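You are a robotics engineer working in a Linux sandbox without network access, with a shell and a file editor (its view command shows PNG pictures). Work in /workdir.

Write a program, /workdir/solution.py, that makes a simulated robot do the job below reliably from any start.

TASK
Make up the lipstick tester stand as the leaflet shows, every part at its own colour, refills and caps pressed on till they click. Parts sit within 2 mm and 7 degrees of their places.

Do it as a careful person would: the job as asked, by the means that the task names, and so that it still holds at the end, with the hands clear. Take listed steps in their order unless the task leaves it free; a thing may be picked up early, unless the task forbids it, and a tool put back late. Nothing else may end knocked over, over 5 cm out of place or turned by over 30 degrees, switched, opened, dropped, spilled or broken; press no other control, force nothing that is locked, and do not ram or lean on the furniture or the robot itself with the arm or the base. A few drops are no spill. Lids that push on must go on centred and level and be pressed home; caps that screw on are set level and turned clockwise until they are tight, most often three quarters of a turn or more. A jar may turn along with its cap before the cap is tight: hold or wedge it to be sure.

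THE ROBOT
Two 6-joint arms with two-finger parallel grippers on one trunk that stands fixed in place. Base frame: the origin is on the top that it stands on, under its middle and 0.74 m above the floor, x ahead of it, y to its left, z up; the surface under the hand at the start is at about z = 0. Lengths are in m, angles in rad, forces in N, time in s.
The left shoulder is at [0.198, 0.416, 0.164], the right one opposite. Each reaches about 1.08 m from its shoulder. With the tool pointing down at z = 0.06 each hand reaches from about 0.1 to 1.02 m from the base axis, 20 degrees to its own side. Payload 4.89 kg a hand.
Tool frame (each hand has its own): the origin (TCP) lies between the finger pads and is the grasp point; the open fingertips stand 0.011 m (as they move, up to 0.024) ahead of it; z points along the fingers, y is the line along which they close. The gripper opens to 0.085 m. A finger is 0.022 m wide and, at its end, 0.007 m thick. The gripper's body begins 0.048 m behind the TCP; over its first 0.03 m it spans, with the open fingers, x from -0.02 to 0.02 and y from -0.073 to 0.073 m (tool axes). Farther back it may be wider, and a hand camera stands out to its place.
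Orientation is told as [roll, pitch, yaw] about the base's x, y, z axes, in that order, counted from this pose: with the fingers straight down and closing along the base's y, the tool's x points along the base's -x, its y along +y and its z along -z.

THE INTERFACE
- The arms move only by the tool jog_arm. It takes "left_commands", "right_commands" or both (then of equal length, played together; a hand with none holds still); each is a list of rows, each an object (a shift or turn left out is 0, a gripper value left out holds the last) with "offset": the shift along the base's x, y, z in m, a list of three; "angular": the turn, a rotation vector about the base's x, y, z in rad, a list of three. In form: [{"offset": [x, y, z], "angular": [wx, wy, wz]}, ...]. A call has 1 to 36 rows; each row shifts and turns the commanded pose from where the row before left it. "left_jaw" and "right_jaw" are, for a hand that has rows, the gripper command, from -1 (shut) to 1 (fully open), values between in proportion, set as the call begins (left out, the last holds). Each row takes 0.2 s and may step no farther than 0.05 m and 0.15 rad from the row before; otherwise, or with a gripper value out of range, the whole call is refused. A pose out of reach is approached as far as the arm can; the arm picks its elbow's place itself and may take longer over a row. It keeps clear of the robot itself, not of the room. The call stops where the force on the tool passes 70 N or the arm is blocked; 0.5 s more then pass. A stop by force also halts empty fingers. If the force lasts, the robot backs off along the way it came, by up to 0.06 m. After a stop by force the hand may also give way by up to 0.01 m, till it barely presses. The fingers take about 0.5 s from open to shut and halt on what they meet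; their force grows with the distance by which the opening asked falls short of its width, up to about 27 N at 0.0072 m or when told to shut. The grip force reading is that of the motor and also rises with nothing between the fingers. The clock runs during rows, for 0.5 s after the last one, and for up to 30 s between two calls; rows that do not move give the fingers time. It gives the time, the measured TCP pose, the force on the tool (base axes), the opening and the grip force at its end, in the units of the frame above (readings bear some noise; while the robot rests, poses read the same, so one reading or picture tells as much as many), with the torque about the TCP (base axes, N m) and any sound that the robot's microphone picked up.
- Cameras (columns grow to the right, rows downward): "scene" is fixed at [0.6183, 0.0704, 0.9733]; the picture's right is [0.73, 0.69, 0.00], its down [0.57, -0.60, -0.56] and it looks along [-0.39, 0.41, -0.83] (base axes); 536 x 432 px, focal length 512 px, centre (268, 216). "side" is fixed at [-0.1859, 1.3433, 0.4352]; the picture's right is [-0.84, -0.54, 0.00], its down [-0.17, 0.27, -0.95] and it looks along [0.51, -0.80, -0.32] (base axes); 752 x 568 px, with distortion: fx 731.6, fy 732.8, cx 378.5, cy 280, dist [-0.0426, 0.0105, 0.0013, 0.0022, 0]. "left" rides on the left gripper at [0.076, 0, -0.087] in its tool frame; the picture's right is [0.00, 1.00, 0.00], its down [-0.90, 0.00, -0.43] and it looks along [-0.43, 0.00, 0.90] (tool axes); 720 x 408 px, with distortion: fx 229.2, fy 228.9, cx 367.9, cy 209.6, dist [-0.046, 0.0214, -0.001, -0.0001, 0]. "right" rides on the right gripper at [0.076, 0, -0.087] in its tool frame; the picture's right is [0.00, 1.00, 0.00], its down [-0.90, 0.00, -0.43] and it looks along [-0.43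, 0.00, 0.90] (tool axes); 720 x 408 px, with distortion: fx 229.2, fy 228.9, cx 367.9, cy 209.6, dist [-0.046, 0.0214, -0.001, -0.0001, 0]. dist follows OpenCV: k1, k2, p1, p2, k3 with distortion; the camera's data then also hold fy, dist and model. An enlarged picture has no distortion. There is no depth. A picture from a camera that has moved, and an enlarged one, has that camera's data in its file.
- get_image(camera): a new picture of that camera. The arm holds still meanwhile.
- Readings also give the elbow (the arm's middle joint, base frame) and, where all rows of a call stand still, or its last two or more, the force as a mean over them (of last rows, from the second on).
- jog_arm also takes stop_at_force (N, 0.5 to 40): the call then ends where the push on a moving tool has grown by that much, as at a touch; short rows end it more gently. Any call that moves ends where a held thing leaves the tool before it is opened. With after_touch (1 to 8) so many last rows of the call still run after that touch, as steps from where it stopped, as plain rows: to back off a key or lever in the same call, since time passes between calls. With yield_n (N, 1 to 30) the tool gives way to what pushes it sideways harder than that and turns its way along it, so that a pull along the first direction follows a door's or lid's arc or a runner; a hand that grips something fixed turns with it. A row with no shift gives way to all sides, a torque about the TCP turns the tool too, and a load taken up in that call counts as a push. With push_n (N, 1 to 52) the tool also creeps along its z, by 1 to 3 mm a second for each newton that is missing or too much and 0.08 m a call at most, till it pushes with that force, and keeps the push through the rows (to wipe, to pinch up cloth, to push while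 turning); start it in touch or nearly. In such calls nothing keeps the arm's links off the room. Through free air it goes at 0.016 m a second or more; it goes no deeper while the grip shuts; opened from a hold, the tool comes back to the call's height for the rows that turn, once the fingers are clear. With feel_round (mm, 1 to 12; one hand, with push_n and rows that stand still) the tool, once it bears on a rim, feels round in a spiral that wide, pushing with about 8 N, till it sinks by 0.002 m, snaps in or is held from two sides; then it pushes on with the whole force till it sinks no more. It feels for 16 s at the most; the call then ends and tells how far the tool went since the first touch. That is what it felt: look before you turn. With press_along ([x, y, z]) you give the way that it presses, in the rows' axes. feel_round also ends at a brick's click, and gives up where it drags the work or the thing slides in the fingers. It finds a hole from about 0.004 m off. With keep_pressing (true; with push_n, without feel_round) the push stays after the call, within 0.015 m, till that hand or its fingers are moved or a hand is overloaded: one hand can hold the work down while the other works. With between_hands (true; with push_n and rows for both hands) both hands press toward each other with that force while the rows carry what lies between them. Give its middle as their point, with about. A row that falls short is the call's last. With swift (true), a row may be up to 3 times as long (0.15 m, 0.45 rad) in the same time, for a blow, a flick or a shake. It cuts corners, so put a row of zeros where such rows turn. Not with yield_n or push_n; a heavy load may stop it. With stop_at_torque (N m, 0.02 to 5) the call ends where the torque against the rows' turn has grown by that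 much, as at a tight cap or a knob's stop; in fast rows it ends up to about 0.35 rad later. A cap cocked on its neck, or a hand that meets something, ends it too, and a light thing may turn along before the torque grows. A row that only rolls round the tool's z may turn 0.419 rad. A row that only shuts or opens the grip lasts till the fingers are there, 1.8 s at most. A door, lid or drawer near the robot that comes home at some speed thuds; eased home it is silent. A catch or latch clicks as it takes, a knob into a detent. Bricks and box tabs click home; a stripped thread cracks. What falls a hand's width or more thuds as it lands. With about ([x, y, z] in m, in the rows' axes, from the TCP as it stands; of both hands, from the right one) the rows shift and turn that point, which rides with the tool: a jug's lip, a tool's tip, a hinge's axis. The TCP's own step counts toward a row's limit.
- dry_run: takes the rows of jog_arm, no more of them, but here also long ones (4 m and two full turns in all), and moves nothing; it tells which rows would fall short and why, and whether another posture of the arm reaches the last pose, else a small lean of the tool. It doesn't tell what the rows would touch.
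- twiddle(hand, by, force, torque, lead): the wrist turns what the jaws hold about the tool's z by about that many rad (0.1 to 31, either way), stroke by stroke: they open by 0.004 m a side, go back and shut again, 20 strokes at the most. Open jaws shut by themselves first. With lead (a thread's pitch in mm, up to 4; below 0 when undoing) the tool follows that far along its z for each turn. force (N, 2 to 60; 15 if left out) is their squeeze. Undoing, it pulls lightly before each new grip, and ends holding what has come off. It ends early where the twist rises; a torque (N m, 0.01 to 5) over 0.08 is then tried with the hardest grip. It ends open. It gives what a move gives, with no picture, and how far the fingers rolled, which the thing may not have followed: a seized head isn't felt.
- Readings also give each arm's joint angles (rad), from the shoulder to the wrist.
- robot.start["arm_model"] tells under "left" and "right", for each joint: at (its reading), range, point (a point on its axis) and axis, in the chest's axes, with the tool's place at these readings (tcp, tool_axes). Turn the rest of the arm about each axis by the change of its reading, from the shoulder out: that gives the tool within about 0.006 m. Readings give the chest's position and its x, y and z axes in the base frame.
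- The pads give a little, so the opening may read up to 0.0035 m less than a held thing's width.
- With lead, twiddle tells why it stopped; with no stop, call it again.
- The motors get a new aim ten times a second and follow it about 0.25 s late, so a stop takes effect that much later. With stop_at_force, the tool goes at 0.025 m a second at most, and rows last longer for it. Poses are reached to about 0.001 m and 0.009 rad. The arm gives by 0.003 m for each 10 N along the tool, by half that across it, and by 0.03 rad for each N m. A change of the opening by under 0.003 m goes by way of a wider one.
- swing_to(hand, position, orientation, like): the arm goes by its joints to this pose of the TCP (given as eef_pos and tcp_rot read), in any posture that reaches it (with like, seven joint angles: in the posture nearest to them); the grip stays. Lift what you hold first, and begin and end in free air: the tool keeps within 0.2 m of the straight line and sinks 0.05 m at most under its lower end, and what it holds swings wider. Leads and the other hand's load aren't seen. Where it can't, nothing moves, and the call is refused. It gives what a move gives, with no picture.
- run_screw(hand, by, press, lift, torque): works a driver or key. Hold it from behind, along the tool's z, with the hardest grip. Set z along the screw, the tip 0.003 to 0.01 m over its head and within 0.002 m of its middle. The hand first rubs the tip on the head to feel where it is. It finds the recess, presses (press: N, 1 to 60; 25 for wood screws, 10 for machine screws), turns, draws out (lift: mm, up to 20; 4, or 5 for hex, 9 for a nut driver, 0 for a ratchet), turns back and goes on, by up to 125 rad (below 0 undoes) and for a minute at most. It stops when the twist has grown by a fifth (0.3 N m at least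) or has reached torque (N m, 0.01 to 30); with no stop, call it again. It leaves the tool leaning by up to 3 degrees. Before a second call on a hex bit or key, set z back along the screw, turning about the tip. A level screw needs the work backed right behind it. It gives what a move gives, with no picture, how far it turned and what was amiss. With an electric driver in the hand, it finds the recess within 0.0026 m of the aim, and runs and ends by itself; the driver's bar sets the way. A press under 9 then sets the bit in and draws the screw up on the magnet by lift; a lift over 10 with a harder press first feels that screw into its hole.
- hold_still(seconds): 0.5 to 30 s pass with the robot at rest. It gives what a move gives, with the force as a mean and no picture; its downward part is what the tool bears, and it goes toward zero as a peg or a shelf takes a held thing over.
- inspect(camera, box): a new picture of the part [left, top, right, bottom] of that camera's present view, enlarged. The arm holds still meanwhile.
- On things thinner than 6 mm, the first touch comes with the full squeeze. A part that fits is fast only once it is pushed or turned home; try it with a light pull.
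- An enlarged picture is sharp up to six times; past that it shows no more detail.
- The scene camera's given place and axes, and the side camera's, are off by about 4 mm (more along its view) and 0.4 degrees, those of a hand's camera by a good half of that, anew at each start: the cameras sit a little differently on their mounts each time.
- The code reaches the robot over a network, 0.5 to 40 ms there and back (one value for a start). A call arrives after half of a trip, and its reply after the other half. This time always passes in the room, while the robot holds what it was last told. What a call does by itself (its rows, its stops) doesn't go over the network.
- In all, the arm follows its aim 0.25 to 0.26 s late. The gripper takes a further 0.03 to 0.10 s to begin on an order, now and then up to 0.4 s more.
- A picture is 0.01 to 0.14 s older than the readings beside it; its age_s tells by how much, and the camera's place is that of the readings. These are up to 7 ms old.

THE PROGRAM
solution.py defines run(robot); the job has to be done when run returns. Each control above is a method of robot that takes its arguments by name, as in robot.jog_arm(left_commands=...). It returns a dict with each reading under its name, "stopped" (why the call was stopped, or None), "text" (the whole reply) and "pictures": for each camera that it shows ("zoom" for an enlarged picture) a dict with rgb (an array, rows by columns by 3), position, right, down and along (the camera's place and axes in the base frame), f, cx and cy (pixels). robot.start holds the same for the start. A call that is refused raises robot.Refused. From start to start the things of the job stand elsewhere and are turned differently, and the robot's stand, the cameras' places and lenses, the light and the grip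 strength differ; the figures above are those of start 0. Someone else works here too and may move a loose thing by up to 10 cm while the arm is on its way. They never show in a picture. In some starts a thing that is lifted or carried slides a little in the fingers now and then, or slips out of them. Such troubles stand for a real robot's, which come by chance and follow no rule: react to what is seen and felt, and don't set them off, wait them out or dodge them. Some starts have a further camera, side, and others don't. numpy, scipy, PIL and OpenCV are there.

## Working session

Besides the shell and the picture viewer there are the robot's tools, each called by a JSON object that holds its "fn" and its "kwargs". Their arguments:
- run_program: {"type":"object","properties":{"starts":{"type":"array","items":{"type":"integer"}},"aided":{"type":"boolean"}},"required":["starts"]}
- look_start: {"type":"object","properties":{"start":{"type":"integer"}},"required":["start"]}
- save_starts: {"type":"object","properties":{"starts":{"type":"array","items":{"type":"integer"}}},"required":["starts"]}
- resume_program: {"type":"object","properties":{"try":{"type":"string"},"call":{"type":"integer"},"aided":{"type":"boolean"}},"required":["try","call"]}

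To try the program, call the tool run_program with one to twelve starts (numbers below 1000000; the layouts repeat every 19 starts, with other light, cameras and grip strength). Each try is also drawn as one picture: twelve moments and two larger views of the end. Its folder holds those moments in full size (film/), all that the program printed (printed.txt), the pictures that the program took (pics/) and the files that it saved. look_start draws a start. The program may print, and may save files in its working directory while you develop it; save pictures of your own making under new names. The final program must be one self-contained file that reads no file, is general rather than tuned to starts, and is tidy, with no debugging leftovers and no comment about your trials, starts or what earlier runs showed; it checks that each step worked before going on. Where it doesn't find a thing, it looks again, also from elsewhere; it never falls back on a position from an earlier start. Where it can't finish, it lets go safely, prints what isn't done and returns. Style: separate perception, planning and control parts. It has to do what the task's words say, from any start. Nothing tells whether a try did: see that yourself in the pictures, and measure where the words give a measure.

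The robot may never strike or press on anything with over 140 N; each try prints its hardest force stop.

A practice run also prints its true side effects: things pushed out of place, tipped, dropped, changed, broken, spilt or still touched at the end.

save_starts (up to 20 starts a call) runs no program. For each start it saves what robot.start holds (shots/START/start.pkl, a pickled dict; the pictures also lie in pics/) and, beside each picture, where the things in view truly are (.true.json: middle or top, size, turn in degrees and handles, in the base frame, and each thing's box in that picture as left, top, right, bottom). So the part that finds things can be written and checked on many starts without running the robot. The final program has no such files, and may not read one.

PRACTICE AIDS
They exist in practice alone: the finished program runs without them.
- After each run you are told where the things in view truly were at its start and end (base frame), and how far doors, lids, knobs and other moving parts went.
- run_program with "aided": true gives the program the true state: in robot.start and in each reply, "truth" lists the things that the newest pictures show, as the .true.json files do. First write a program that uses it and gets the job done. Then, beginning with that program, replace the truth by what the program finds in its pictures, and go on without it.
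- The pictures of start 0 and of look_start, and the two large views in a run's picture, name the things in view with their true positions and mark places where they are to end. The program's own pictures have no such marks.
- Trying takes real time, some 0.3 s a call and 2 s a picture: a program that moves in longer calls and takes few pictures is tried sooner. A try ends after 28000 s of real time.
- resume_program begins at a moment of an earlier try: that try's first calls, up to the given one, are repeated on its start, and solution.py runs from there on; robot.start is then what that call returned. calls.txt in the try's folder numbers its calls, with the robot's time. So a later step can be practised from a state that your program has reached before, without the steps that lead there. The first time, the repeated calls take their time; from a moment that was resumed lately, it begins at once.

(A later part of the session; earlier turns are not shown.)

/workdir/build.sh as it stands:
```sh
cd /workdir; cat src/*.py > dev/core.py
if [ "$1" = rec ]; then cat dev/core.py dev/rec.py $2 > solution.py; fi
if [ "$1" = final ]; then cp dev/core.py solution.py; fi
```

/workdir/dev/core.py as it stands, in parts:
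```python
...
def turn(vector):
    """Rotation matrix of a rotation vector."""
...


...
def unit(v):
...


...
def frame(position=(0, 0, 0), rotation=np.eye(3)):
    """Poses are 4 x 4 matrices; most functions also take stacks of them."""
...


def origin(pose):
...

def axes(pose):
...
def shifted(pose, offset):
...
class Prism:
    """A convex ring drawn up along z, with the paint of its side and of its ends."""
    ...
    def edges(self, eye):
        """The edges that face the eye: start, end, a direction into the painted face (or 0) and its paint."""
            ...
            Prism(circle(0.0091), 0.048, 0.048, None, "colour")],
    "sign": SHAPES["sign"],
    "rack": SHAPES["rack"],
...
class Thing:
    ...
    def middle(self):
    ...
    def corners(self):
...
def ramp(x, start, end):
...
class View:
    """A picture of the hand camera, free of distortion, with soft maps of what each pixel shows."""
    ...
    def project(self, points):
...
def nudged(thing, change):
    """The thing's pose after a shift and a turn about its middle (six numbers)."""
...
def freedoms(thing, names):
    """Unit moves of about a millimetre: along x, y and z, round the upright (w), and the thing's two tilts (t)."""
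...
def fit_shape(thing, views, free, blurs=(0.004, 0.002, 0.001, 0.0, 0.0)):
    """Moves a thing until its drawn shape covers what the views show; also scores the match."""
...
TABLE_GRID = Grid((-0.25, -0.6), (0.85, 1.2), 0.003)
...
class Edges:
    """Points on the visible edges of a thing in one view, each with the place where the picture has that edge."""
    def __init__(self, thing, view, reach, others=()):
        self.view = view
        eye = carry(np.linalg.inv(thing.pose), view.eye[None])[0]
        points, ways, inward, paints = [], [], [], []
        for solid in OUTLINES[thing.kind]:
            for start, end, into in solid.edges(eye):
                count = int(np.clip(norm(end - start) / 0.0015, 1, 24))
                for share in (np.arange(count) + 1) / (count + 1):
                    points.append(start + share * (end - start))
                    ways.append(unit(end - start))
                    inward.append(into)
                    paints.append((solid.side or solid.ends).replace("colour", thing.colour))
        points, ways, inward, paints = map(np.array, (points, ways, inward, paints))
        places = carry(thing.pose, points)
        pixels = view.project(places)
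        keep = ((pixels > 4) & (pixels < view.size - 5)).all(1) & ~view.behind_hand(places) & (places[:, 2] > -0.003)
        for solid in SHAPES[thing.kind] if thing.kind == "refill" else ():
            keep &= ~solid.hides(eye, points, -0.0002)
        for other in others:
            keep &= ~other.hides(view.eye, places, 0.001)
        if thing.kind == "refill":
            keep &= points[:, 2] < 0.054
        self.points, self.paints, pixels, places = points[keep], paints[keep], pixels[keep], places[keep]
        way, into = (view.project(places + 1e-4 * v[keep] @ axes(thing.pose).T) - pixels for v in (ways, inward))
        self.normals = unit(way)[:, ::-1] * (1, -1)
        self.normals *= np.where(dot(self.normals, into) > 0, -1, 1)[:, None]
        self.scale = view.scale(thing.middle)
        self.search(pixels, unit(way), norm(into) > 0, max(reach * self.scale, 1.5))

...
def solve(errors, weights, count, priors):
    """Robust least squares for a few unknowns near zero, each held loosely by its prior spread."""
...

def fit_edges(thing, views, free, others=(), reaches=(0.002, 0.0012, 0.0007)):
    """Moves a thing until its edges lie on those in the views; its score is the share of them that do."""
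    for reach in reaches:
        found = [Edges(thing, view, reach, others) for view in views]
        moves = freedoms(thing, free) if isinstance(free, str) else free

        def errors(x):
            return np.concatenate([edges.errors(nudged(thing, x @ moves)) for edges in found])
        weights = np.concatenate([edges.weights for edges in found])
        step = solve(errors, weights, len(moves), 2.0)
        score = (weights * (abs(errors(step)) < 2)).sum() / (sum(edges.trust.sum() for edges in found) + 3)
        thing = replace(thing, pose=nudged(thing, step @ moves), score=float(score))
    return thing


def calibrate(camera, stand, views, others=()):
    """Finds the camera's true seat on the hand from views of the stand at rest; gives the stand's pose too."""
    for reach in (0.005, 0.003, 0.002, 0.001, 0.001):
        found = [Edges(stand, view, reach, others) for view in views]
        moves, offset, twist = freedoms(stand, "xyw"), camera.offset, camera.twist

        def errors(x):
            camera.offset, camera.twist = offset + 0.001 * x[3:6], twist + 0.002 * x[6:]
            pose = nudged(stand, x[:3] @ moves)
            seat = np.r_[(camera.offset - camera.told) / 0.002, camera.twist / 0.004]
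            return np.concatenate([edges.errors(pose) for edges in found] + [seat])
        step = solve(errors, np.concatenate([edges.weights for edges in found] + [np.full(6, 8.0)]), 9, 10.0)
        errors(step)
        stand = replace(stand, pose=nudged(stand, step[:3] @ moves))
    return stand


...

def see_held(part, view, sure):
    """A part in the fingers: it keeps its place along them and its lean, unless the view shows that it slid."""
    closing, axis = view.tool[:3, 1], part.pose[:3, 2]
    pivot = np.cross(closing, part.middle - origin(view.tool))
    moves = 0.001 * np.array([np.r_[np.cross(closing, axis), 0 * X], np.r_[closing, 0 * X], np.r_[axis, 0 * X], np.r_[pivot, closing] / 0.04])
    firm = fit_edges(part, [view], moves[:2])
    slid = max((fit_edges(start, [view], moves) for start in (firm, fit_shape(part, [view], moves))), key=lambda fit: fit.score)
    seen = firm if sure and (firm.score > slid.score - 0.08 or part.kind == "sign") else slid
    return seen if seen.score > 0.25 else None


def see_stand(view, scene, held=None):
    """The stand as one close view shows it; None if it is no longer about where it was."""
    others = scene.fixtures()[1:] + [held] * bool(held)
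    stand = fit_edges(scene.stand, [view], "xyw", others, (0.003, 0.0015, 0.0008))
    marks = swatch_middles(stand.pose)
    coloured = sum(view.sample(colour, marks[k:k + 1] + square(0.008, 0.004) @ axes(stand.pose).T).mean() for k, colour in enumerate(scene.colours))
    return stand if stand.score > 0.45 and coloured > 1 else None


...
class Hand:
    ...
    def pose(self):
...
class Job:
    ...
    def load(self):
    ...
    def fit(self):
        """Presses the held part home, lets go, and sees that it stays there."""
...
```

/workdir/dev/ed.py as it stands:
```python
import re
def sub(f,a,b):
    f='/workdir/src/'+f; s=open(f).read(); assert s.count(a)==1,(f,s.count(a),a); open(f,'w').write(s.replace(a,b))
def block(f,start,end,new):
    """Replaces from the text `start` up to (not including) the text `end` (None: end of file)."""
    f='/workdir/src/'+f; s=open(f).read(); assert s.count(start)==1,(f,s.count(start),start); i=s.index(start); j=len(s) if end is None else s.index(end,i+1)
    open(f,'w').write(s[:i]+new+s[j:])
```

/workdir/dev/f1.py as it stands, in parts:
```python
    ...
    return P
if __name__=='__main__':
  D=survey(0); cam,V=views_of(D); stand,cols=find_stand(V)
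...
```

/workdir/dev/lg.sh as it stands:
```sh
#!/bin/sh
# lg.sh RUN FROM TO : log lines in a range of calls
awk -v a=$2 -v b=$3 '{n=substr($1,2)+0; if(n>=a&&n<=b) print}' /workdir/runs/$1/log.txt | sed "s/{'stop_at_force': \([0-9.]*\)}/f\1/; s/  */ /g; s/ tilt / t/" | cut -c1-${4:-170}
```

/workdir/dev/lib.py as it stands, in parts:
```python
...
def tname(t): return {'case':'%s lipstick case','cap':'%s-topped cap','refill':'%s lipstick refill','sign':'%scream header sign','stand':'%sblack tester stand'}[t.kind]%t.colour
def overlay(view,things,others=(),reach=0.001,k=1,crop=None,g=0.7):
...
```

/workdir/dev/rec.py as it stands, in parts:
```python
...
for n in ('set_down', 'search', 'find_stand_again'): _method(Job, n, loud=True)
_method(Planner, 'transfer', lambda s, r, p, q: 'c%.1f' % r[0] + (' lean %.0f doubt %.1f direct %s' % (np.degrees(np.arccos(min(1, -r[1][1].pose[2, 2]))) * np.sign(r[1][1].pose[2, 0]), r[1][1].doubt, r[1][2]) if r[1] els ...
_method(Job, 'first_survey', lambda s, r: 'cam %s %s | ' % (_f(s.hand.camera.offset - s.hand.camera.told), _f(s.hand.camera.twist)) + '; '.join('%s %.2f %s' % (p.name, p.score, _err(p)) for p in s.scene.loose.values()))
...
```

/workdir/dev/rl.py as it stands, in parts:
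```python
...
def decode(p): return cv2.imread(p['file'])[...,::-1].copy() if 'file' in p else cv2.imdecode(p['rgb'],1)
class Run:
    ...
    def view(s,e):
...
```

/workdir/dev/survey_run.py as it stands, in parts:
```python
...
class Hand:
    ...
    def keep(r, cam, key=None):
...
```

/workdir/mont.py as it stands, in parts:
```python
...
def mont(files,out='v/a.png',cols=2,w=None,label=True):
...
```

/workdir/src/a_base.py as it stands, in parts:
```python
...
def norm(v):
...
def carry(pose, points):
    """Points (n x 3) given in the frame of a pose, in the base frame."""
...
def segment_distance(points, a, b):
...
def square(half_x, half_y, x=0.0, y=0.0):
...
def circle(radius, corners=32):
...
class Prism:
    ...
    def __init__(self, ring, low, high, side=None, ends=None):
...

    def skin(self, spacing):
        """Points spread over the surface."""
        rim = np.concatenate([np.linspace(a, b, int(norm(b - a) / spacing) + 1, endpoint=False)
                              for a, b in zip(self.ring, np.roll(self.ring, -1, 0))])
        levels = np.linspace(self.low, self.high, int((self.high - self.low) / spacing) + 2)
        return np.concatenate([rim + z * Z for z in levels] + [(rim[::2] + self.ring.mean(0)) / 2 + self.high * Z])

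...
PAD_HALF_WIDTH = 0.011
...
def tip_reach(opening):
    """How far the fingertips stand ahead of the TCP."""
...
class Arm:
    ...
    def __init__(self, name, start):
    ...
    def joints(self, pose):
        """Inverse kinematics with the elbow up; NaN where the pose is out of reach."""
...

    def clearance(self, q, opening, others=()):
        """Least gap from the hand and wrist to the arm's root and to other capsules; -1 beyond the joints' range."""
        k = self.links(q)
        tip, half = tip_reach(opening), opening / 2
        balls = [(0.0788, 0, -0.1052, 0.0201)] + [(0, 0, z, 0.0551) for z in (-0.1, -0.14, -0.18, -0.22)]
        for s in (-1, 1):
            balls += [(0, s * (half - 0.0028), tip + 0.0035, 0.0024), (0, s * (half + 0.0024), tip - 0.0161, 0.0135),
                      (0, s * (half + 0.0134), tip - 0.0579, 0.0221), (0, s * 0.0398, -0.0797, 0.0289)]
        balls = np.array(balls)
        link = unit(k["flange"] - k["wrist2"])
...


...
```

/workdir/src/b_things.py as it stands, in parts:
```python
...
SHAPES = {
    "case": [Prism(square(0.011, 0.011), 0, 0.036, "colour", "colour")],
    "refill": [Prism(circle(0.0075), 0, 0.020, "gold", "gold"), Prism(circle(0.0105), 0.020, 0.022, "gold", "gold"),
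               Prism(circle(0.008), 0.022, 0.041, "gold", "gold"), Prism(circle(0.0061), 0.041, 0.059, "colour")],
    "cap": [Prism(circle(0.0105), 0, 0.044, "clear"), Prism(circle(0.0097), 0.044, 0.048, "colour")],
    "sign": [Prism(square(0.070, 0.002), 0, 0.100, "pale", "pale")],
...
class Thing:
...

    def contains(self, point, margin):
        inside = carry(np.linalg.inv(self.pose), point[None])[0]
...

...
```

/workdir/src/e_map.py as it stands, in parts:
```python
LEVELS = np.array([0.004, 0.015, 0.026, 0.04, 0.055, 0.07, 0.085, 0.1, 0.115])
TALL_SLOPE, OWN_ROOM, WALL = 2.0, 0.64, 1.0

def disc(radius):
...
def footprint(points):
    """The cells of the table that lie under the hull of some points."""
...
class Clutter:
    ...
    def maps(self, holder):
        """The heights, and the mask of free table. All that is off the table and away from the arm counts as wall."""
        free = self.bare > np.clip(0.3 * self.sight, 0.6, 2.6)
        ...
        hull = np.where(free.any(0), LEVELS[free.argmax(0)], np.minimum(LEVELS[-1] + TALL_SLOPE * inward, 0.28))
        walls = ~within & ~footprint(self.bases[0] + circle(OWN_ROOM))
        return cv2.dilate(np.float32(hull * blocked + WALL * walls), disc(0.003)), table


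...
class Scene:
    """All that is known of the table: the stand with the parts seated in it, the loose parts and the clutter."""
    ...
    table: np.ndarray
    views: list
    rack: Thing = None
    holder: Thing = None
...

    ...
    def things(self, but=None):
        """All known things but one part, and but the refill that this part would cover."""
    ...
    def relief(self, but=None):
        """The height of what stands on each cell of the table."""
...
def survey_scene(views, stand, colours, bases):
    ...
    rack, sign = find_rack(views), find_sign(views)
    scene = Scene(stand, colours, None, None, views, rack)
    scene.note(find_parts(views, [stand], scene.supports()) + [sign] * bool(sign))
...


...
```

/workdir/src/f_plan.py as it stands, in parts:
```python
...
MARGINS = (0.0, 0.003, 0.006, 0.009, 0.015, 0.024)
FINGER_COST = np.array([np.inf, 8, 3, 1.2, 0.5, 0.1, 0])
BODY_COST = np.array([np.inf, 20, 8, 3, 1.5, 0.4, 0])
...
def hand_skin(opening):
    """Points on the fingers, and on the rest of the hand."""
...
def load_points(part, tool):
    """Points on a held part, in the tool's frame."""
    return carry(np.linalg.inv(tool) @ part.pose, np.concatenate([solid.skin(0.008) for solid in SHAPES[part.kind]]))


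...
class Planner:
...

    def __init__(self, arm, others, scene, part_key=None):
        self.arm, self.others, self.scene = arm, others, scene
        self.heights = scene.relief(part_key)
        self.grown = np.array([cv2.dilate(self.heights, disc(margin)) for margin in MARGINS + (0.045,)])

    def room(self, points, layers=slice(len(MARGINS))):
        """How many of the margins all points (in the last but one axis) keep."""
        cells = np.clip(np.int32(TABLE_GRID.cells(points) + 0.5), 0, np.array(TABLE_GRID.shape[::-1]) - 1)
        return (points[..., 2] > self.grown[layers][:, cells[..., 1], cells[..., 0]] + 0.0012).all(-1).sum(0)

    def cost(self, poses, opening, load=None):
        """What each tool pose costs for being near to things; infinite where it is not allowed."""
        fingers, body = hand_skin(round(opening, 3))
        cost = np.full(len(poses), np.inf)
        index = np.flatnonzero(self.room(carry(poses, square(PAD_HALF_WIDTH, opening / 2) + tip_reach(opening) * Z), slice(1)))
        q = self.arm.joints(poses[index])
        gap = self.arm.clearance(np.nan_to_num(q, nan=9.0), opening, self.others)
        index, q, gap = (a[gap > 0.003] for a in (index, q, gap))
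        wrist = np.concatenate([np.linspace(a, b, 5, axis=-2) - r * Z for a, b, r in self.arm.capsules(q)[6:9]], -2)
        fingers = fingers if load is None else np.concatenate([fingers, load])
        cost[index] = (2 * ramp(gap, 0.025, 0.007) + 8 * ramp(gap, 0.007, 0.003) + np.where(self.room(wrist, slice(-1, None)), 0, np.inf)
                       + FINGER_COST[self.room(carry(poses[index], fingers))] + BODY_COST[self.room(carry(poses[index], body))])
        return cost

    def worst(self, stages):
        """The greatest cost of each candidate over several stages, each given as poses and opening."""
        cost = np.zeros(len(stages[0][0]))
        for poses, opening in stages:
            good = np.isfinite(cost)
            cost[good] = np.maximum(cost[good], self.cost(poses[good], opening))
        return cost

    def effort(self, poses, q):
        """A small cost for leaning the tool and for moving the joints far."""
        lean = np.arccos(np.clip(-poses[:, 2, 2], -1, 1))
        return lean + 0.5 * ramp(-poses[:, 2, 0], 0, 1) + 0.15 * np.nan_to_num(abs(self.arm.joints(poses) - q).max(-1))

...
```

```bash
cd /workdir/dev; cat > e1.py <<'E'
from ed import *
# walls
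sub('e_map.py','TALL_SLOPE, OWN_ROOM, WALL = 2.0, 0.64, 1.0','TALL_SLOPE, WALL = 2.0, 1.0')
sub('e_map.py','''"""The heights, and the mask of free table. All that is off the table and away from the arm counts as wall."""''','''"""The heights, and the mask of free table. All that lies beyond the table's far edge counts as wall."""''')
sub('e_map.py','''        walls = ~within & ~footprint(self.bases[0] + circle(OWN_ROOM))
''','''        walls = np.arange(TABLE_GRID.shape[1]) > np.percentile(np.nonzero(table)[1], 99.9) + 0.02 / TABLE_GRID.cell
''')
sub('e_map.py','''    views: list
''','')
sub('e_map.py','Scene(stand, colours, None, None, views, rack)','Scene(stand, colours, None, None, rack)')
# shoulder
sub('a_base.py','''    def clearance(self''','''    def shoulder_gap(self, q, points):
        """Least gap from the shoulder and the upper arm to some points."""
        capsules = self.capsules(q)
        return np.min([segment_distance(points, a[..., None, :], b[..., None, :]).min(-1, initial=1) - r
                       for a, b, r in (capsules[2], capsules[4])], 0)

    def clearance(self''')
block('f_plan.py','    def __init__(self, arm, others','    def worst','''    def __init__(self, arm, others, scene, part_key=None):
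        self.arm, self.others, self.scene = arm, others, scene
        self.heights = scene.relief(part_key)
        self.grown = np.array([cv2.dilate(self.heights, disc(margin)) for margin in MARGINS + (0.045,)])
        points = np.concatenate([thing.skin(0.015) for thing in scene.things(part_key) if thing.kind != "stand"] + [np.zeros((0, 3))])
        self.tall = points[(points[:, 2] > 0.07) & (norm(points - arm.base) < 0.3)]

    def room(self, points, layers=slice(len(MARGINS))):
        """How many of the margins all points (in the last but one axis) keep."""
        cells = np.clip(np.int32(TABLE_GRID.cells(points) + 0.5), 0, np.array(TABLE_GRID.shape[::-1]) - 1)
        return (points[..., 2] > self.grown[layers][:, cells[..., 1], cells[..., 0]] + 0.0012).all(-1).sum(0)

    def shoulder_cost(self, q, points):
        gap = self.arm.shoulder_gap(q, points)
        return np.where(gap > 0.002, 5 * ramp(gap, 0.022, 0.002), np.inf)

    def cost(self, poses, opening, load=None):
        """What each tool pose costs for being near to things; infinite where it is not allowed."""
        if len(poses) > 600:
            return np.concatenate([self.cost(some, opening, load) for some in np.array_split(poses, len(poses) // 300)])
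        fingers, body = hand_skin(round(opening, 3))
        cost = np.full(len(poses), np.inf)
        index = np.flatnonzero(self.room(carry(poses, square(PAD_HALF_WIDTH, opening / 2) + tip_reach(opening) * Z), slice(1)))
        q = self.arm.joints(poses[index])
        gap = self.arm.clearance(np.nan_to_num(q, nan=9.0), opening, self.others)
        index, q, gap = (a[gap > 0.003] for a in (index, q, gap))
        wrist = np.concatenate([np.linspace(a, b, 5, axis=-2) - r * Z for a, b, r in self.arm.capsules(q)[6:9]], -2)
        cost[index] = (2 * ramp(gap, 0.025, 0.007) + 8 * ramp(gap, 0.007, 0.003) + self.shoulder_cost(q, self.tall)
                       + np.where(self.room(wrist, slice(-1, None)), 0, np.inf) + BODY_COST[self.room(carry(poses[index], body))])
        if load is not None:
            cost[index] += self.shoulder_cost(q, carry(poses[index], load))
            fingers = np.concatenate([fingers, load])
        cost[index] += FINGER_COST[self.room(carry(poses[index], fingers))]
        return cost

''')
sub('b_things.py','''    def contains(self''','''    def skin(self, spacing):
        return carry(self.pose, np.concatenate([solid.skin(spacing) for solid in SHAPES[self.kind]]))

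    def contains(self''')
sub('f_plan.py','''carry(np.linalg.inv(tool) @ part.pose, np.concatenate([solid.skin(0.008) for solid in SHAPES[part.kind]]))''','carry(np.linalg.inv(tool), part.skin(0.008))')
E
python3 e1.py; cd ..; sh build.sh; cd dev; grep -n "sign" ../runs/012_start4/log.txt | cut -c1-140 | tail -8; OMP_NUM_THREADS=1 python3 - <<'E'
from rl import *
R=Run('012_start4'); es=[e for e in R.events if e[0] in('see_held','see_loose') and e[2][0].kind=='sign']
ims=[]
for e in es[:4]:
    v=R.view(e); ims.append(overlay(v,[e[3]])); print(e[0],e[1],v.size,v.lens[0,0])
mont(ims,'/workdir/v/a.png',2,w=640)
E
```

```text
4:#37 51s   first_survey cam (1.8 -0.6 4.6) (1.2 0.3 5.1) | sign 0.89 err (-0.3 0.3 0.0) tilt 0/0; purple refill 0.58 err (-0.4 -0.1 0.5) ti
266:#377 729s take [('sign', '')]
268:#380 736s   see_loose sign s0.77 d(0.5 2.1 0.0) a(0.0 0.0 -0.1) err (0.2 2.4 0.0) tilt 0/0
271:#386 745s   see_held sign s0.50 d(-0.1 -0.7 -0.0) a(0.0 0.0 0.0) err (-0.2 1.5 -0.2) tilt 0/0
273:#388 751s   see_held sign s0.80 d(1.4 1.0 -0.0) a(0.0 0.0 0.0) err (0.0 0.5 -0.0) tilt 0/0
275:#391 755s   see_held sign s0.83 d(0.0 -0.0 -0.0) a(0.0 0.0 0.0) err (-0.5 -0.2 0.2) tilt 0/0
281:#397 765s   see_seated ('sign', '') 0.5
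see_loose 380 [720 408] 229.2
see_held 386 [720 411] 321.3
see_held 388 [720 411] 320.9
see_held 391 [720 411] 324.9
```

View /workdir/v/a.png

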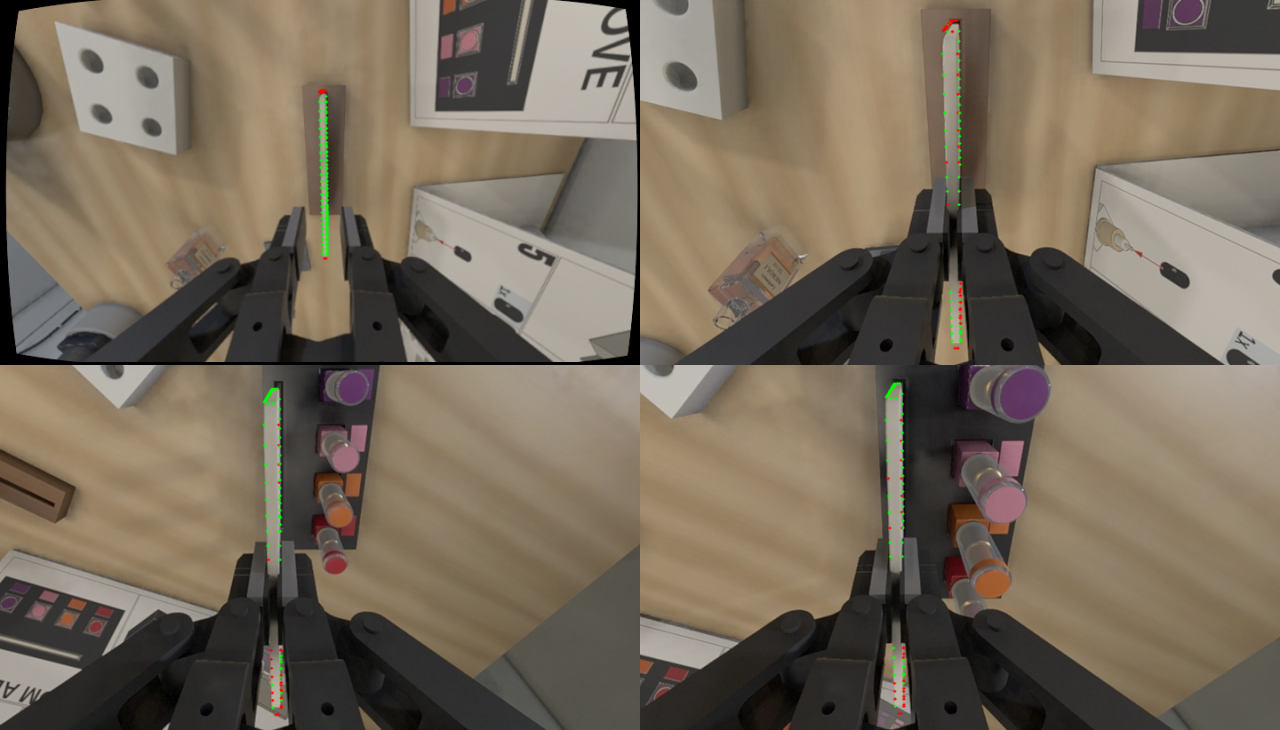

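```bash
cd /workdir/dev; cat > e2.py <<'E'
from ed import *
sub('b_things.py','''    "sign": SHAPES["sign"],''','''    "sign": [Prism(square(0.070, 0.002), 0, 0.100, "plain", "plain")],''')
sub('d_fine.py','''np.clip(norm(end - start) / 0.0015, 1, 24)''','''np.clip(norm(end - start) / 0.0015, 12 if thing.kind == "sign" else 1, 24)''')
block('d_fine.py','def fit_edges','def calibrate','''def fit_edges(thing, views, free, others=(), reaches=(0.002, 0.0012, 0.0007), stiffness=0.0):
    """Moves a thing until its edges lie on those in the views; its score is the share of them that do.

    A stiffness, one for each freedom, holds it near to where it began.
    """
    moved = 0.0
    for reach in reaches:
        found = [Edges(thing, view, reach, others) for view in views]
        moves = freedoms(thing, free) if isinstance(free, str) else free

        def errors(x):
            return np.concatenate([edges.errors(nudged(thing, x @ moves)) for edges in found] + [0.1 * (moved + x)])
        weights = np.concatenate([edges.weights for edges in found])
        step = solve(errors, np.r_[weights, 100 * np.broadcast_to(stiffness, len(moves))], len(moves), 2.0)
        score = (weights * (abs(errors(step)[:len(weights)]) < 2)).sum() / (sum(edges.trust.sum() for edges in found) + 3)
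        thing, moved = replace(thing, pose=nudged(thing, step @ moves), score=float(score)), moved + step
    return thing


''')
block('e_map.py','def see_held','def see_stand','''def see_gripped(part, view):
    """A part that the fingers have just closed on, and that still rests where it was; None if it is not there."""
    closing = view.tool[:3, 1]
    moves = 0.001 * np.array([np.r_[closing, 0 * X], np.r_[unit(np.cross(closing, Z)), 0 * X]])
    starts = [replace(part, pose=nudged(part, far * moves[1])) for far in (0, -2.5, 2.5, -5, 5)]
    fits = [fit_edges(start, [view], moves, stiffness=(10, 1)) for start in starts]
    seen = max(fits, key=lambda fit: fit.score - 20 * norm(fit.middle - part.middle))
    return seen if seen.score > 0.3 else None


def see_held(part, view):
    """A part in the fingers: it is where it was gripped, unless the view shows clearly that it slid or swung."""
    closing, axis = view.tool[:3, 1], part.pose[:3, 2]
    pivot = np.cross(closing, part.middle - origin(view.tool))
    moves = 0.001 * np.array([np.r_[closing, 0 * X], np.r_[axis, 0 * X], np.r_[np.cross(closing, axis), 0 * X], np.r_[pivot, closing] / 0.04])
    firm = fit_edges(part, [view], moves, reaches=(0.001, 0.0007), stiffness=(10, FIRM, FIRM, FIRM))
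    if firm.score > part.score - 0.1:
        return firm

    def best(starts, stiffness):
        return max((fit_edges(start, [view], moves, stiffness=stiffness) for start in starts), key=lambda fit: fit.score)
    slid = best([replace(part, pose=nudged(part, -far * moves[1])) for far in (0, 3, 6, 9, 13)], (10, 0, FIRM, FIRM))
    swung = best([slid, fit_shape(part, [view], moves)] + [replace(part, pose=nudged(part, far * moves[3])) for far in (-8, -4, 0, 4, 8)], (10, 1, 1, 1))
    seen = max(zip((firm, slid, swung), (0, P1, P2)), key=lambda fit: fit[0].score - fit[1])[0]
    return seen if seen.score > 0.25 else None


FIRM, P1, P2 = 60, 0.08, 0.2


''')
E
python3 e2.py; cd ..; sh build.sh; cd dev; cat > h0.py <<'E'
# collects the pictures of held parts: per pick, the prior at the grip and the views that follow
from rl import *
import glob
out=[]
for f in sorted(glob.glob('/workdir/runs/01[12]_*/rec.pkl')):
    name=f.split('/')[-2]; R=Run(name); seq=None
    for e in R.events:
        if e[0]=='see_loose': seq=None
        if e[0]=='see_held':
            p=e[2][0]; T=e[5].get(tname(p))
            if seq is None: seq=dict(run=name,part=p,views=[]); out.append(seq)
            if len(seq['views'])<3: seq['views'].append((e[1],R.calls[e[1]-1][2]['pictures'],e[4],T))
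pickle.dump(out,open('held.pkl','wb')); print(len(out))
E
OMP_NUM_THREADS=1 python3 h0.py; cat > h1.py <<'E'
from rl import *
from core import *
import time
H=pickle.load(open('held.pkl','rb'))
def view(v):
    p=dict(list(v[1].values())[0]); p['rgb']=decode(p); cam=object.__new__(Camera); cam.__dict__.update(v[2][2]); return View(p,v[2][0],v[2][1],cam)
def rel(a,b,tool):
    """foot shift across, along and turn of a against b"""
    d=axes(b.pose).T@(origin(a.pose)-origin(b.pose)); return 1e3*norm(d[:2]),1e3*d[2],np.degrees(np.arccos(min(1,a.pose[:3,2]@b.pose[:3,2])))
if __name__=='__main__':
  rng=np.random.default_rng(0); res={}
  for S in H[int(sys.argv[1])::int(sys.argv[2])]:
    p=S['part']
    if len(S['views'])<2: continue
    V=[view(v) for v in S['views']]; g=see_gripped(p,V[0]); lean=np.degrees(np.arcsin((axes(p.pose).T@axes(V[0].tool))[2,0]))
    T=S['views'][0][3]
    if g is None: print('NONE',S['run'],S['views'][0][0],p.name); continue
    res.setdefault((p.kind,'grip'),[]).append((1e3*norm((g.middle-T['centre'])[:2]),1e3*(g.middle-T['centre'])[2],0,g.score))
    if norm(g.middle-T['centre'])>.0018: print('grip',S['run'],S['views'][0][0],p.name,'lean %.0f'%lean,(1e3*(g.middle-T['centre'])).round(1),(1e3*(p.middle-T['centre'])).round(1),'%.2f'%g.score)
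    ih=np.linalg.inv(V[0].tool)@g.pose
    for v,raw in list(zip(V,S['views']))[1:]:
        ref=replace(g,pose=v.tool@ih); cl=v.tool[:3,1]; ax=ref.pose[:3,2]
        def swing(t,a): return replace(t,pose=frame(origin(v.tool),turn(np.radians(a)*cl))@frame(-origin(v.tool))@t.pose)
        tests={'same':ref}
        if v is V[1]: tests.update(axial=replace(ref,pose=shifted(ref.pose,ax*rng.uniform(.002,.009))),swing=swing(replace(ref,pose=shifted(ref.pose,ax*rng.uniform(0,.004))),rng.choice([-1,1])*rng.uniform(3,10)))
        for n,prior in tests.items():
            r=see_held(prior,v); e=rel(r,ref,v.tool)+(r.score-g.score,) if r else (99,0,0,0)
            res.setdefault((p.kind,n),[]).append(e)
            if n=='same' and (e[0]>1.2 or e[2]>2.5): print(n,S['run'],raw[0],p.name,'lean %.0f'%lean,np.round(e,2),'ref %.2f'%g.score,'true',(1e3*(ref.middle-raw[3]['centre'])).round(1),raw[3]['tilt'])
  for k,a in sorted(res.items()):
    a=np.array(a); print(k,len(a),'lat',np.percentile(a[:,0],[50,90,100]).round(1),'ax',np.percentile(abs(a[:,1]),[50,90,100]).round(1),'ang',np.percentile(a[:,2],[50,90,100]).round(1),'s',np.percentile(a[:,3],[0,10,50]).round(2))
E
time OMP_NUM_THREADS=1 python3 h1.py 0 1
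```

```text
109
grip 012_start10 75 purple case lean 10 [-4.2 -1.4 13.8] [-2.7 -1.1 13.8] 0.46
same 012_start10 77 purple case lean 10 [  2.11 -10.54   2.46   0.11] ref 0.46 true [-4.  -1.3 14. ] 1
grip 012_start10 205 orange refill lean 68 [ 4.4 -2.4  0.7] [ 3.8 -2.7  0.7] 0.66
grip 012_start3 156 purple refill lean 0 [ 1.3  1.6 -2.1] [ 1.1  1.4 -2.1] 0.48
grip 012_start4 221 orange refill lean 40 [-0.1 -0.1  1.9] [0.3 0.1 1.9] 0.84
grip 012_start4 250 orange refill lean 10 [-1.4 -0.4 -1.6] [-1.  -0.5 -1.6] 0.59
grip 012_start4 295 purple cap lean -10 [ 1.7  0.  -1. ] [ 0.2 -0.2 -1. ] 0.84
grip 012_start6 134 pink case lean 72 [-8.6  1.   6.8] [-8.5  1.   6.8] 0.39
grip 012_start7 67 orange case lean 30 [-6.7  0.1  0.4] [-0.8 -0.2  0.4] 0.44
grip 012_start7 93 orange case lean -76 [-0.2  0.3  2.5] [0.4 0.4 2.5] 0.83
('cap', 'axial') 27 lat [0.1 0.2 0.3] ax [0.1 0.2 0.3] ang [0.1 0.2 0.2] s [-0.37 -0.15 -0.01]
('cap', 'grip') 27 lat [0.5 1.1 1.7] ax [0.3 0.6 1. ] ang [0. 0. 0.] s [0.68 0.79 0.92]
('cap', 'same') 54 lat [0.2 0.2 0.3] ax [0.  0.1 0.2] ang [0.1 0.2 0.2] s [-0.4  -0.14 -0.01]
('cap', 'swing') 27 lat [0.6 1.2 2.7] ax [0.3 0.5 0.9] ang [0.4 1.  2.6] s [-0.37 -0.13  0.  ]
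('case', 'axial') 41 lat [0.2 0.6 5.9] ax [ 0.4  4.3 10.5] ang [0.3 0.6 9.6] s [-0.37 -0.07  0.01]
('case', 'grip') 41 lat [0.7 1.4 8.7] ax [ 0.4  0.7 13.8] ang [0. 0. 0.] s [0.39 0.46 0.81]
('case', 'same') 76 lat [0.3 0.5 2.1] ax [ 0.1  0.2 14.4] ang [0.2 0.5 2.5] s [-0.36 -0.11  0.03]
('case', 'swing') 41 lat [0.7 4.6 8.2] ax [ 1.   3.3 13.7] ang [ 1.9  6.9 11.9] s [-0.27 -0.09  0.02]
('refill', 'axial') 36 lat [0.1 0.4 0.7] ax [0.4 3.5 8. ] ang [0.1 0.2 0.4] s [-0.3  -0.13 -0.01]
('refill', 'grip') 36 lat [0.6 1.1 5. ] ax [0.4 1.  2.1] ang [0. 0. 0.] s [0.48 0.57 0.73]
('refill', 'same') 70 lat [0.2 0.3 0.5] ax [0.1 0.2 0.4] ang [0.1 0.2 0.3] s [-0.32 -0.14 -0.01]
('refill', 'swing') 36 lat [2.1 7.1 7.6] ax [0.9 3.  4.6] ang [2.5 9.  9.9] s [-0.34 -0.26 -0.05]
('sign', 'axial') 4 lat [0.3 0.6 0.6] ax [6.  7.1 7.6] ang [0.2 0.3 0.3] s [-0.05 -0.03  0.03]
('sign', 'grip') 4 lat [0.3 0.5 0.6] ax [0.2 0.3 0.3] ang [0. 0. 0.] s [0.71 0.73 0.82]
('sign', 'same') 8 lat [0.2 0.2 0.3] ax [0.  0.3 0.6] ang [0.2 0.2 0.3] s [-0.1  -0.05 -0.02]
('sign', 'swing') 4 lat [ 3.6 12.1 14.4] ax [2.8 3.3 3.4] ang [2.1 7.2 8.6] s [-0.13 -0.1  -0.02]
real	1m55.704s
user	1m55.342s
sys	0m0.128s
```

```bash
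cd /workdir/dev; sh lg.sh 012_start10 68 84 130; sh lg.sh 012_start6 128 140 130; cat > h2.py <<'E'
from h1 import *
ims=[]
want=[a.split(':') for a in sys.argv[1:]]
for S in H:
    if any(S['run'].endswith('start'+r) and S['views'][0][0]==int(n) for r,n in want):
        v=view(S['views'][0]); g=see_gripped(S['part'],v) or S['part']; im=np.ascontiguousarray(overlay(v,[g],crop=(400,300))); cv2.putText(im,'%s #%d %.2f'%(S['run'][9:],S['views'][0][0],g.score),(4,22),0,.7,(0,255,255),2); ims.append(im)
mont(ims,'/workdir/v/a.png',3,w=400)
E
OMP_NUM_THREADS=1 python3 - <<'E'
from h1 import *
for S in H:
    v=view(S['views'][0]); g=see_gripped(S['part'],v); p=S['part']
    if g is None or g.score<0.6: print(S['run'][9:]+':%d'%S['views'][0][0],p.name,'%.2f'%(g.score if g else 0),'lean %.0f'%np.degrees(np.arcsin((axes(p.pose).T@axes(v.tool))[2,0])),end=' | ')
E
```

```text
#69 155s see_loose purple case s0.39 d(-1.9 0.2 0.0) a(0.0 0.0 -1.9) err (-3.0 -0.8 14.0) t0/0
#71 159s jog f4 (211.1 600.9 77.4) F (0.1 -0.2 0.4) w40.1 
#72 161s jog f4 (210.0 599.7 69.5) F (0.3 -0.7 -0.5) w40.1 
#75 164s see_held purple case s0.87 d(2.8 1.2 -13.9) a(0.1 -0.2 0.0) err (0.1 0.1 -0.1) t0/1
#75 164s fit 
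#77 167s see_held purple case s0.68 d(0.1 0.0 0.0) a(0.0 0.0 0.0) err (0.4 0.2 0.1) t0/1
#77 167s see_stand stand s0.93 d(-0.0 0.7 0.0) a(0.0 0.0 0.0) err (-0.3 0.4 0.0) t0/0
#80 171s see_held purple case s0.73 d(-0.1 -0.0 -0.0) a(0.0 0.0 0.0) err (-0.1 0.0 -0.3) t0/1
#80 171s see_stand stand s0.84 d(0.6 -0.2 0.0) a(0.0 0.0 -0.1) err (0.3 0.2 0.0) t0/0
#80 171s press_home 
#82 177s jog f5 (210.7 599.6 70.7) F (0.4 -0.7 -0.1) w22.0 STOP 18 touch 
#82 177s let_go 
#128 247s see_loose pink case s0.40 d(-1.7 0.2 0.0) a(0.0 0.0 2.1) err (-7.9 0.4 7.0) t90/0
#130 251s jog f4 (195.8 572.9 60.7) F (-0.4 0.3 0.3) w30.8 
#131 253s jog f4 (193.2 572.7 53.9) F (0.2 -0.4 -0.6) w30.8 
#134 256s see_held pink case s0.45 d(-0.0 0.0 -0.4) a(0.0 0.1 -0.0) err (-8.5 1.0 6.4) t90/0
#134 256s set_down 
#137 266s see_held None
#137 266s TROUBLE the part is not seen in the fingers
#137 266s set_down 
#139 271s see_held pink case s0.31 d(-0.5 -0.8 3.4) a(0.1 -0.0 0.0) err (3.5 6.7 9.7) t90/0
#140 274s jog f3 (135.0 783.7 42.3) F (-0.1 -0.6 -0.7) w22.0 STOP 8 touch 
2:88 pink case 0.58 lean 0 | 2:108 purple case 0.54 lean -0 | 2:170 pink refill 0.52 lean 10 | 10:75 purple case 0.46 lean 10 | 10:160 purple refill 0.58 lean -0 | 10:180 pink refill 0.59 lean -0 | 11:106 purple case 0.54 lean 10 | 11:126 red refill 0.56 lean 10 | 3:46 purple case 0.52 lean 10 | 3:156 purple refill 0.48 lean 0 | 3:257 red refill 0.55 lean 10 | 4:119 pink case 0.45 lean -10 | 4:250 orange refill 0.59 lean 10 | 6:46 purple case 0.58 lean 20 | 6:134 pink case 0.39 lean 72 | 7:67 orange case 0.44 lean 30 | 7:173 pink case 0.60 lean 0 | 7:193 purple case 0.39 lean -0 | 8:91 pink case 0.48 lean 10 | 8:112 purple case 0.49 lean 0 | 
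```

```bash
cd /workdir/dev; OMP_NUM_THREADS=1 python3 h2.py 2:88 2:108 3:46 4:119 7:193 8:91 3:156 2:170 11:126
```

```text
(no output)
```

View /workdir/v/a.png

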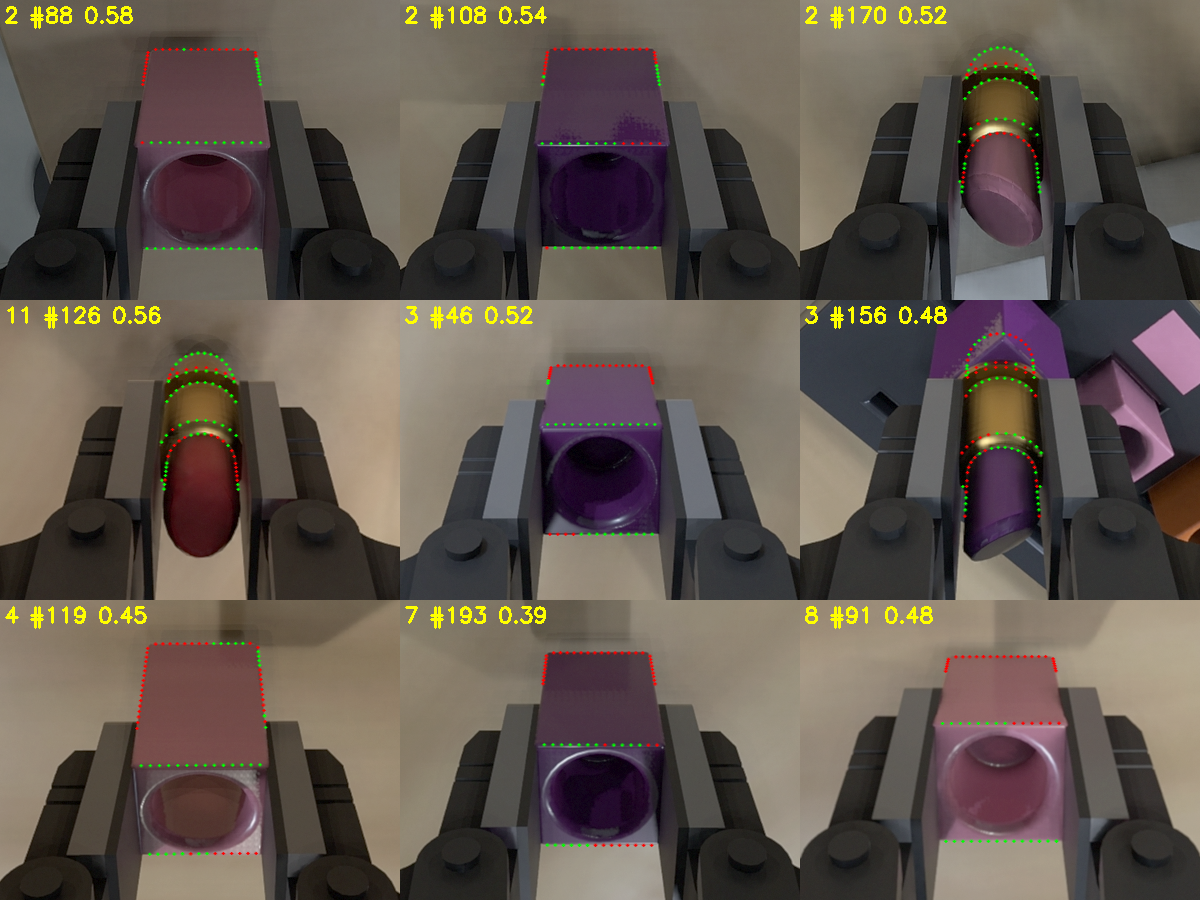

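```bash
cd /workdir/dev; cat > e3.py <<'E'
from ed import *
block('e_map.py','def see_gripped','def see_stand','''def fit_in_hand(part, view, moves, stiffness, reaches=(0.002, 0.0012, 0.0007)):
    """Fits a part between the pads, and scores it by the edges that a slide would shift."""
    part = fit_edges(part, [view], moves, (), reaches, stiffness)
    edges = Edges(part, view, 0.0012)
    telling = 0.1 + edges.normals[:, 1] ** 2
    found = np.minimum(2.5 * edges.weights, edges.trust) * np.exp(-(edges.errors(part.pose) / 3.5) ** 2)
    return replace(part, score=float(telling @ found / (telling @ edges.trust + 1)))


def see_gripped(part, view):
    """A part that the fingers have just closed on, and that still rests on its surface; None if it is not there."""
    closing = view.tool[:3, 1]
    moves = 0.001 * np.array([np.r_[closing, 0 * X], np.r_[unit(np.cross(closing, Z)), 0 * X], np.r_[Z, 0 * X]])
    fits = [fit_in_hand(replace(part, pose=nudged(part, far * moves[1])), view, moves, (10, 1, FIRM)) for far in (0, -2.5, 2.5, -5, 5, -8, 8)]
    seen = max(fits, key=lambda fit: fit.score - 20 * norm(fit.middle - part.middle))
    return seen if seen.score > 0.5 else see_held(replace(seen, score=1.0), view)


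def see_held(part, view):
    """A part in the fingers: it is where it was gripped, unless the view shows clearly that it slid or swung."""
    closing, axis = view.tool[:3, 1], part.pose[:3, 2]
    pivot = np.cross(closing, part.middle - origin(view.tool))
    moves = 0.001 * np.array([np.r_[closing, 0 * X], np.r_[axis, 0 * X], np.r_[np.cross(closing, axis), 0 * X], np.r_[pivot, closing] / 0.04])
    firm = fit_in_hand(part, view, moves, (10, FIRM, FIRM, FIRM), (0.001, 0.0007))
    if firm.score > max(part.score - 0.08, 0.6):
        return firm

    def best(starts, stiffness):
        return max((fit_in_hand(start, view, moves, stiffness) for start in starts), key=lambda fit: fit.score)

    def moved(start, move):
        return replace(start, pose=nudged(start, move))
    slid = best([moved(part, -far * moves[1]) for far in (0, 3, 6, 9, 13)], (10, 0, FIRM, FIRM))
    swung = best([moved(start, far * moves[3]) for start in (part, slid) for far in (-7, -3.5, 0, 3.5, 7)] + [fit_shape(part, [view], moves)], (10, 1, 3, 1))
    seen = max(zip((firm, slid, swung), (0, P1, P2)), key=lambda fit: fit[0].score - fit[1])[0]
    return seen if seen.score > 0.3 else None


FIRM, P1, P2 = 60, 0.08, 0.17


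''')
E
python3 e3.py; cd ..; sh build.sh; cd dev; time OMP_NUM_THREADS=1 python3 h1.py 0 1
```

```text
grip 011_start2 304 sign lean -0 [-0.1  7.5  0.8] [0.  2.6 0.3] 0.93
same 011_start2 307 sign lean -0 [ 6.17  9.43  2.35 -0.05] ref 0.93 true [4.8 6.2 1. ] 0
same 011_start2 309 sign lean -0 [10.52  9.07  3.15 -0.29] ref 0.93 true [5.4 5.7 0. ] 6
grip 012_start10 75 purple case lean 10 [-4.2 -1.5 13.8] [-2.7 -1.1 13.8] 0.58
same 012_start10 77 purple case lean 10 [  4.14 -12.56   0.21   0.2 ] ref 0.58 true [-4.  -1.4 14. ] 1
grip 012_start10 205 orange refill lean 68 [ 4.3 -2.3  0.6] [ 3.8 -2.7  0.7] 0.70
grip 012_start10 394 sign lean -0 [ 0.5 -7.2  0.9] [-0.4  0.5  0.2] 0.94
grip 012_start3 156 purple refill lean 0 [ 1.2  1.6 -2. ] [ 1.1  1.4 -2.1] 0.65
grip 012_start4 221 orange refill lean 40 [-0.1 -0.1  1.9] [0.3 0.1 1.9] 0.88
grip 012_start4 250 orange refill lean 10 [-1.4 -0.5 -1.6] [-1.  -0.5 -1.6] 0.72
grip 012_start6 134 pink case lean 72 [-8.6  1.   6.8] [-8.5  1.   6.8] 0.60
same 012_start6 137 pink case lean 72 [  3.21 -11.49   8.84  -0.  ] ref 0.60 true [7.7 3.8 7.3] 0
grip 012_start7 67 orange case lean 30 [-6.7  0.1  0.4] [-0.8 -0.2  0.4] 0.52
grip 012_start7 93 orange case lean -76 [-0.1  0.3  2.2] [0.4 0.4 2.5] 0.89
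('cap', 'axial') 27 lat [0.1 0.2 0.2] ax [0.1 0.3 0.3] ang [0.1 0.2 0.2] s [-0.19 -0.08 -0.  ]
('cap', 'grip') 27 lat [0.5 1.  1.4] ax [0.2 0.5 0.7] ang [0. 0. 0.] s [0.81 0.9  0.95]
('cap', 'same') 54 lat [0.2 0.2 0.3] ax [0.1 0.1 0.2] ang [0.1 0.2 0.2] s [-0.2  -0.07 -0.  ]
('cap', 'swing') 27 lat [0.4 0.7 3.4] ax [0.3 0.5 1.1] ang [0.3 0.5 4.9] s [-0.18 -0.11 -0.  ]
('case', 'axial') 41 lat [0.2 0.6 7.8] ax [ 0.4  4.3 10. ] ang [ 0.2  1.8 11.2] s [-0.27 -0.03  0.04]
('case', 'grip') 41 lat [0.7 1.4 8.7] ax [ 0.4  0.8 13.8] ang [0. 0. 0.] s [0.52 0.68 0.86]
('case', 'same') 76 lat [0.3 0.5 4.1] ax [ 0.1  0.2 12.6] ang [0.2 0.5 8.8] s [-0.27 -0.05  0.03]
('case', 'swing') 41 lat [0.3 2.4 8.9] ax [ 0.8  3.3 13.6] ang [ 1.3  3.9 16.6] s [-0.25 -0.03  0.05]
('refill', 'axial') 36 lat [0.1 0.3 2.1] ax [0.3 1.4 8. ] ang [0.1 0.2 1.9] s [-0.22 -0.09  0.01]
('refill', 'grip') 36 lat [0.6 1.  4.8] ax [0.3 1.  2. ] ang [0. 0. 0.] s [0.53 0.7  0.81]
('refill', 'same') 70 lat [0.2 0.3 0.5] ax [0.1 0.1 0.2] ang [0.1 0.2 0.3] s [-0.22 -0.08 -0.  ]
('refill', 'swing') 36 lat [0.5 6.5 7.6] ax [0.5 2.1 8.8] ang [0.5 8.6 9.6] s [-0.21 -0.12 -0.01]
('sign', 'axial') 4 lat [3.3 7.1 7.5] ax [5.4 7.  7.6] ang [2.3 4.4 4.4] s [-0.06 -0.06 -0.02]
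('sign', 'grip') 4 lat [3.9 7.4 7.5] ax [0.8 0.9 0.9] ang [0. 0. 0.] s [0.64 0.68 0.86]
('sign', 'same') 8 lat [ 0.3  7.5 10.5] ax [0.2 9.2 9.4] ang [0.2 2.6 3.1] s [-0.29 -0.14 -0.02]
('sign', 'swing') 4 lat [16.6 25.8 28.9] ax [5.1 7.8 8.2] ang [ 9.4 15.7 18.1] s [-0.11 -0.11 -0.01]
real	3m8.375s
user	3m8.158s
sys	0m0.140s
```

```bash
cd /workdir/dev; OMP_NUM_THREADS=1 python3 - <<'E'
from h1 import *
ims=[]
for S in H:
    p=S['part']
    if p.kind!='sign': continue
    for raw in S['views'][:3:2]:
        v=view(raw); ih=np.linalg.inv(S['views'][0][2][0])@p.pose; t=replace(p,pose=v.tool@ih); t=replace(t,pose=shifted(t.pose,raw[3]['centre']-t.middle))
        P=v.project(t.corners); x=int(P[:,0].mean()); im=(255*(v.rgb[...,::-1]/255.)**.8).astype('u1')
        k=4; a=cv2.resize(im[0:70,x-25:x+25],None,fx=k,fy=k,interpolation=cv2.INTER_CUBIC); b=cv2.resize(im[350:410,x-25:x+25],None,fx=k,fy=k,interpolation=cv2.INTER_CUBIC)
        for q,z in zip(P,t.corners[:,2]>t.middle[2]):
            for img,y0 in((a,0),(b,350)): cv2.circle(img,(int((q[0]-x+25+.5)*k),int((q[1]-y0+.5)*k)),2,(0,255,0) if z else (0,0,255),-1)
        ims.append(np.concatenate([a,b])); print(S['run'],raw[0],raw[3]['tilt'])
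mont(ims,'/workdir/v/a.png',8,w=160)
E
```

```text
011_start2 304 0
011_start2 309 6
012_start10 394 0
012_start10 399 0
012_start11 297 0
012_start11 302 0
012_start3 369 0
012_start4 386 0
012_start4 391 0
```

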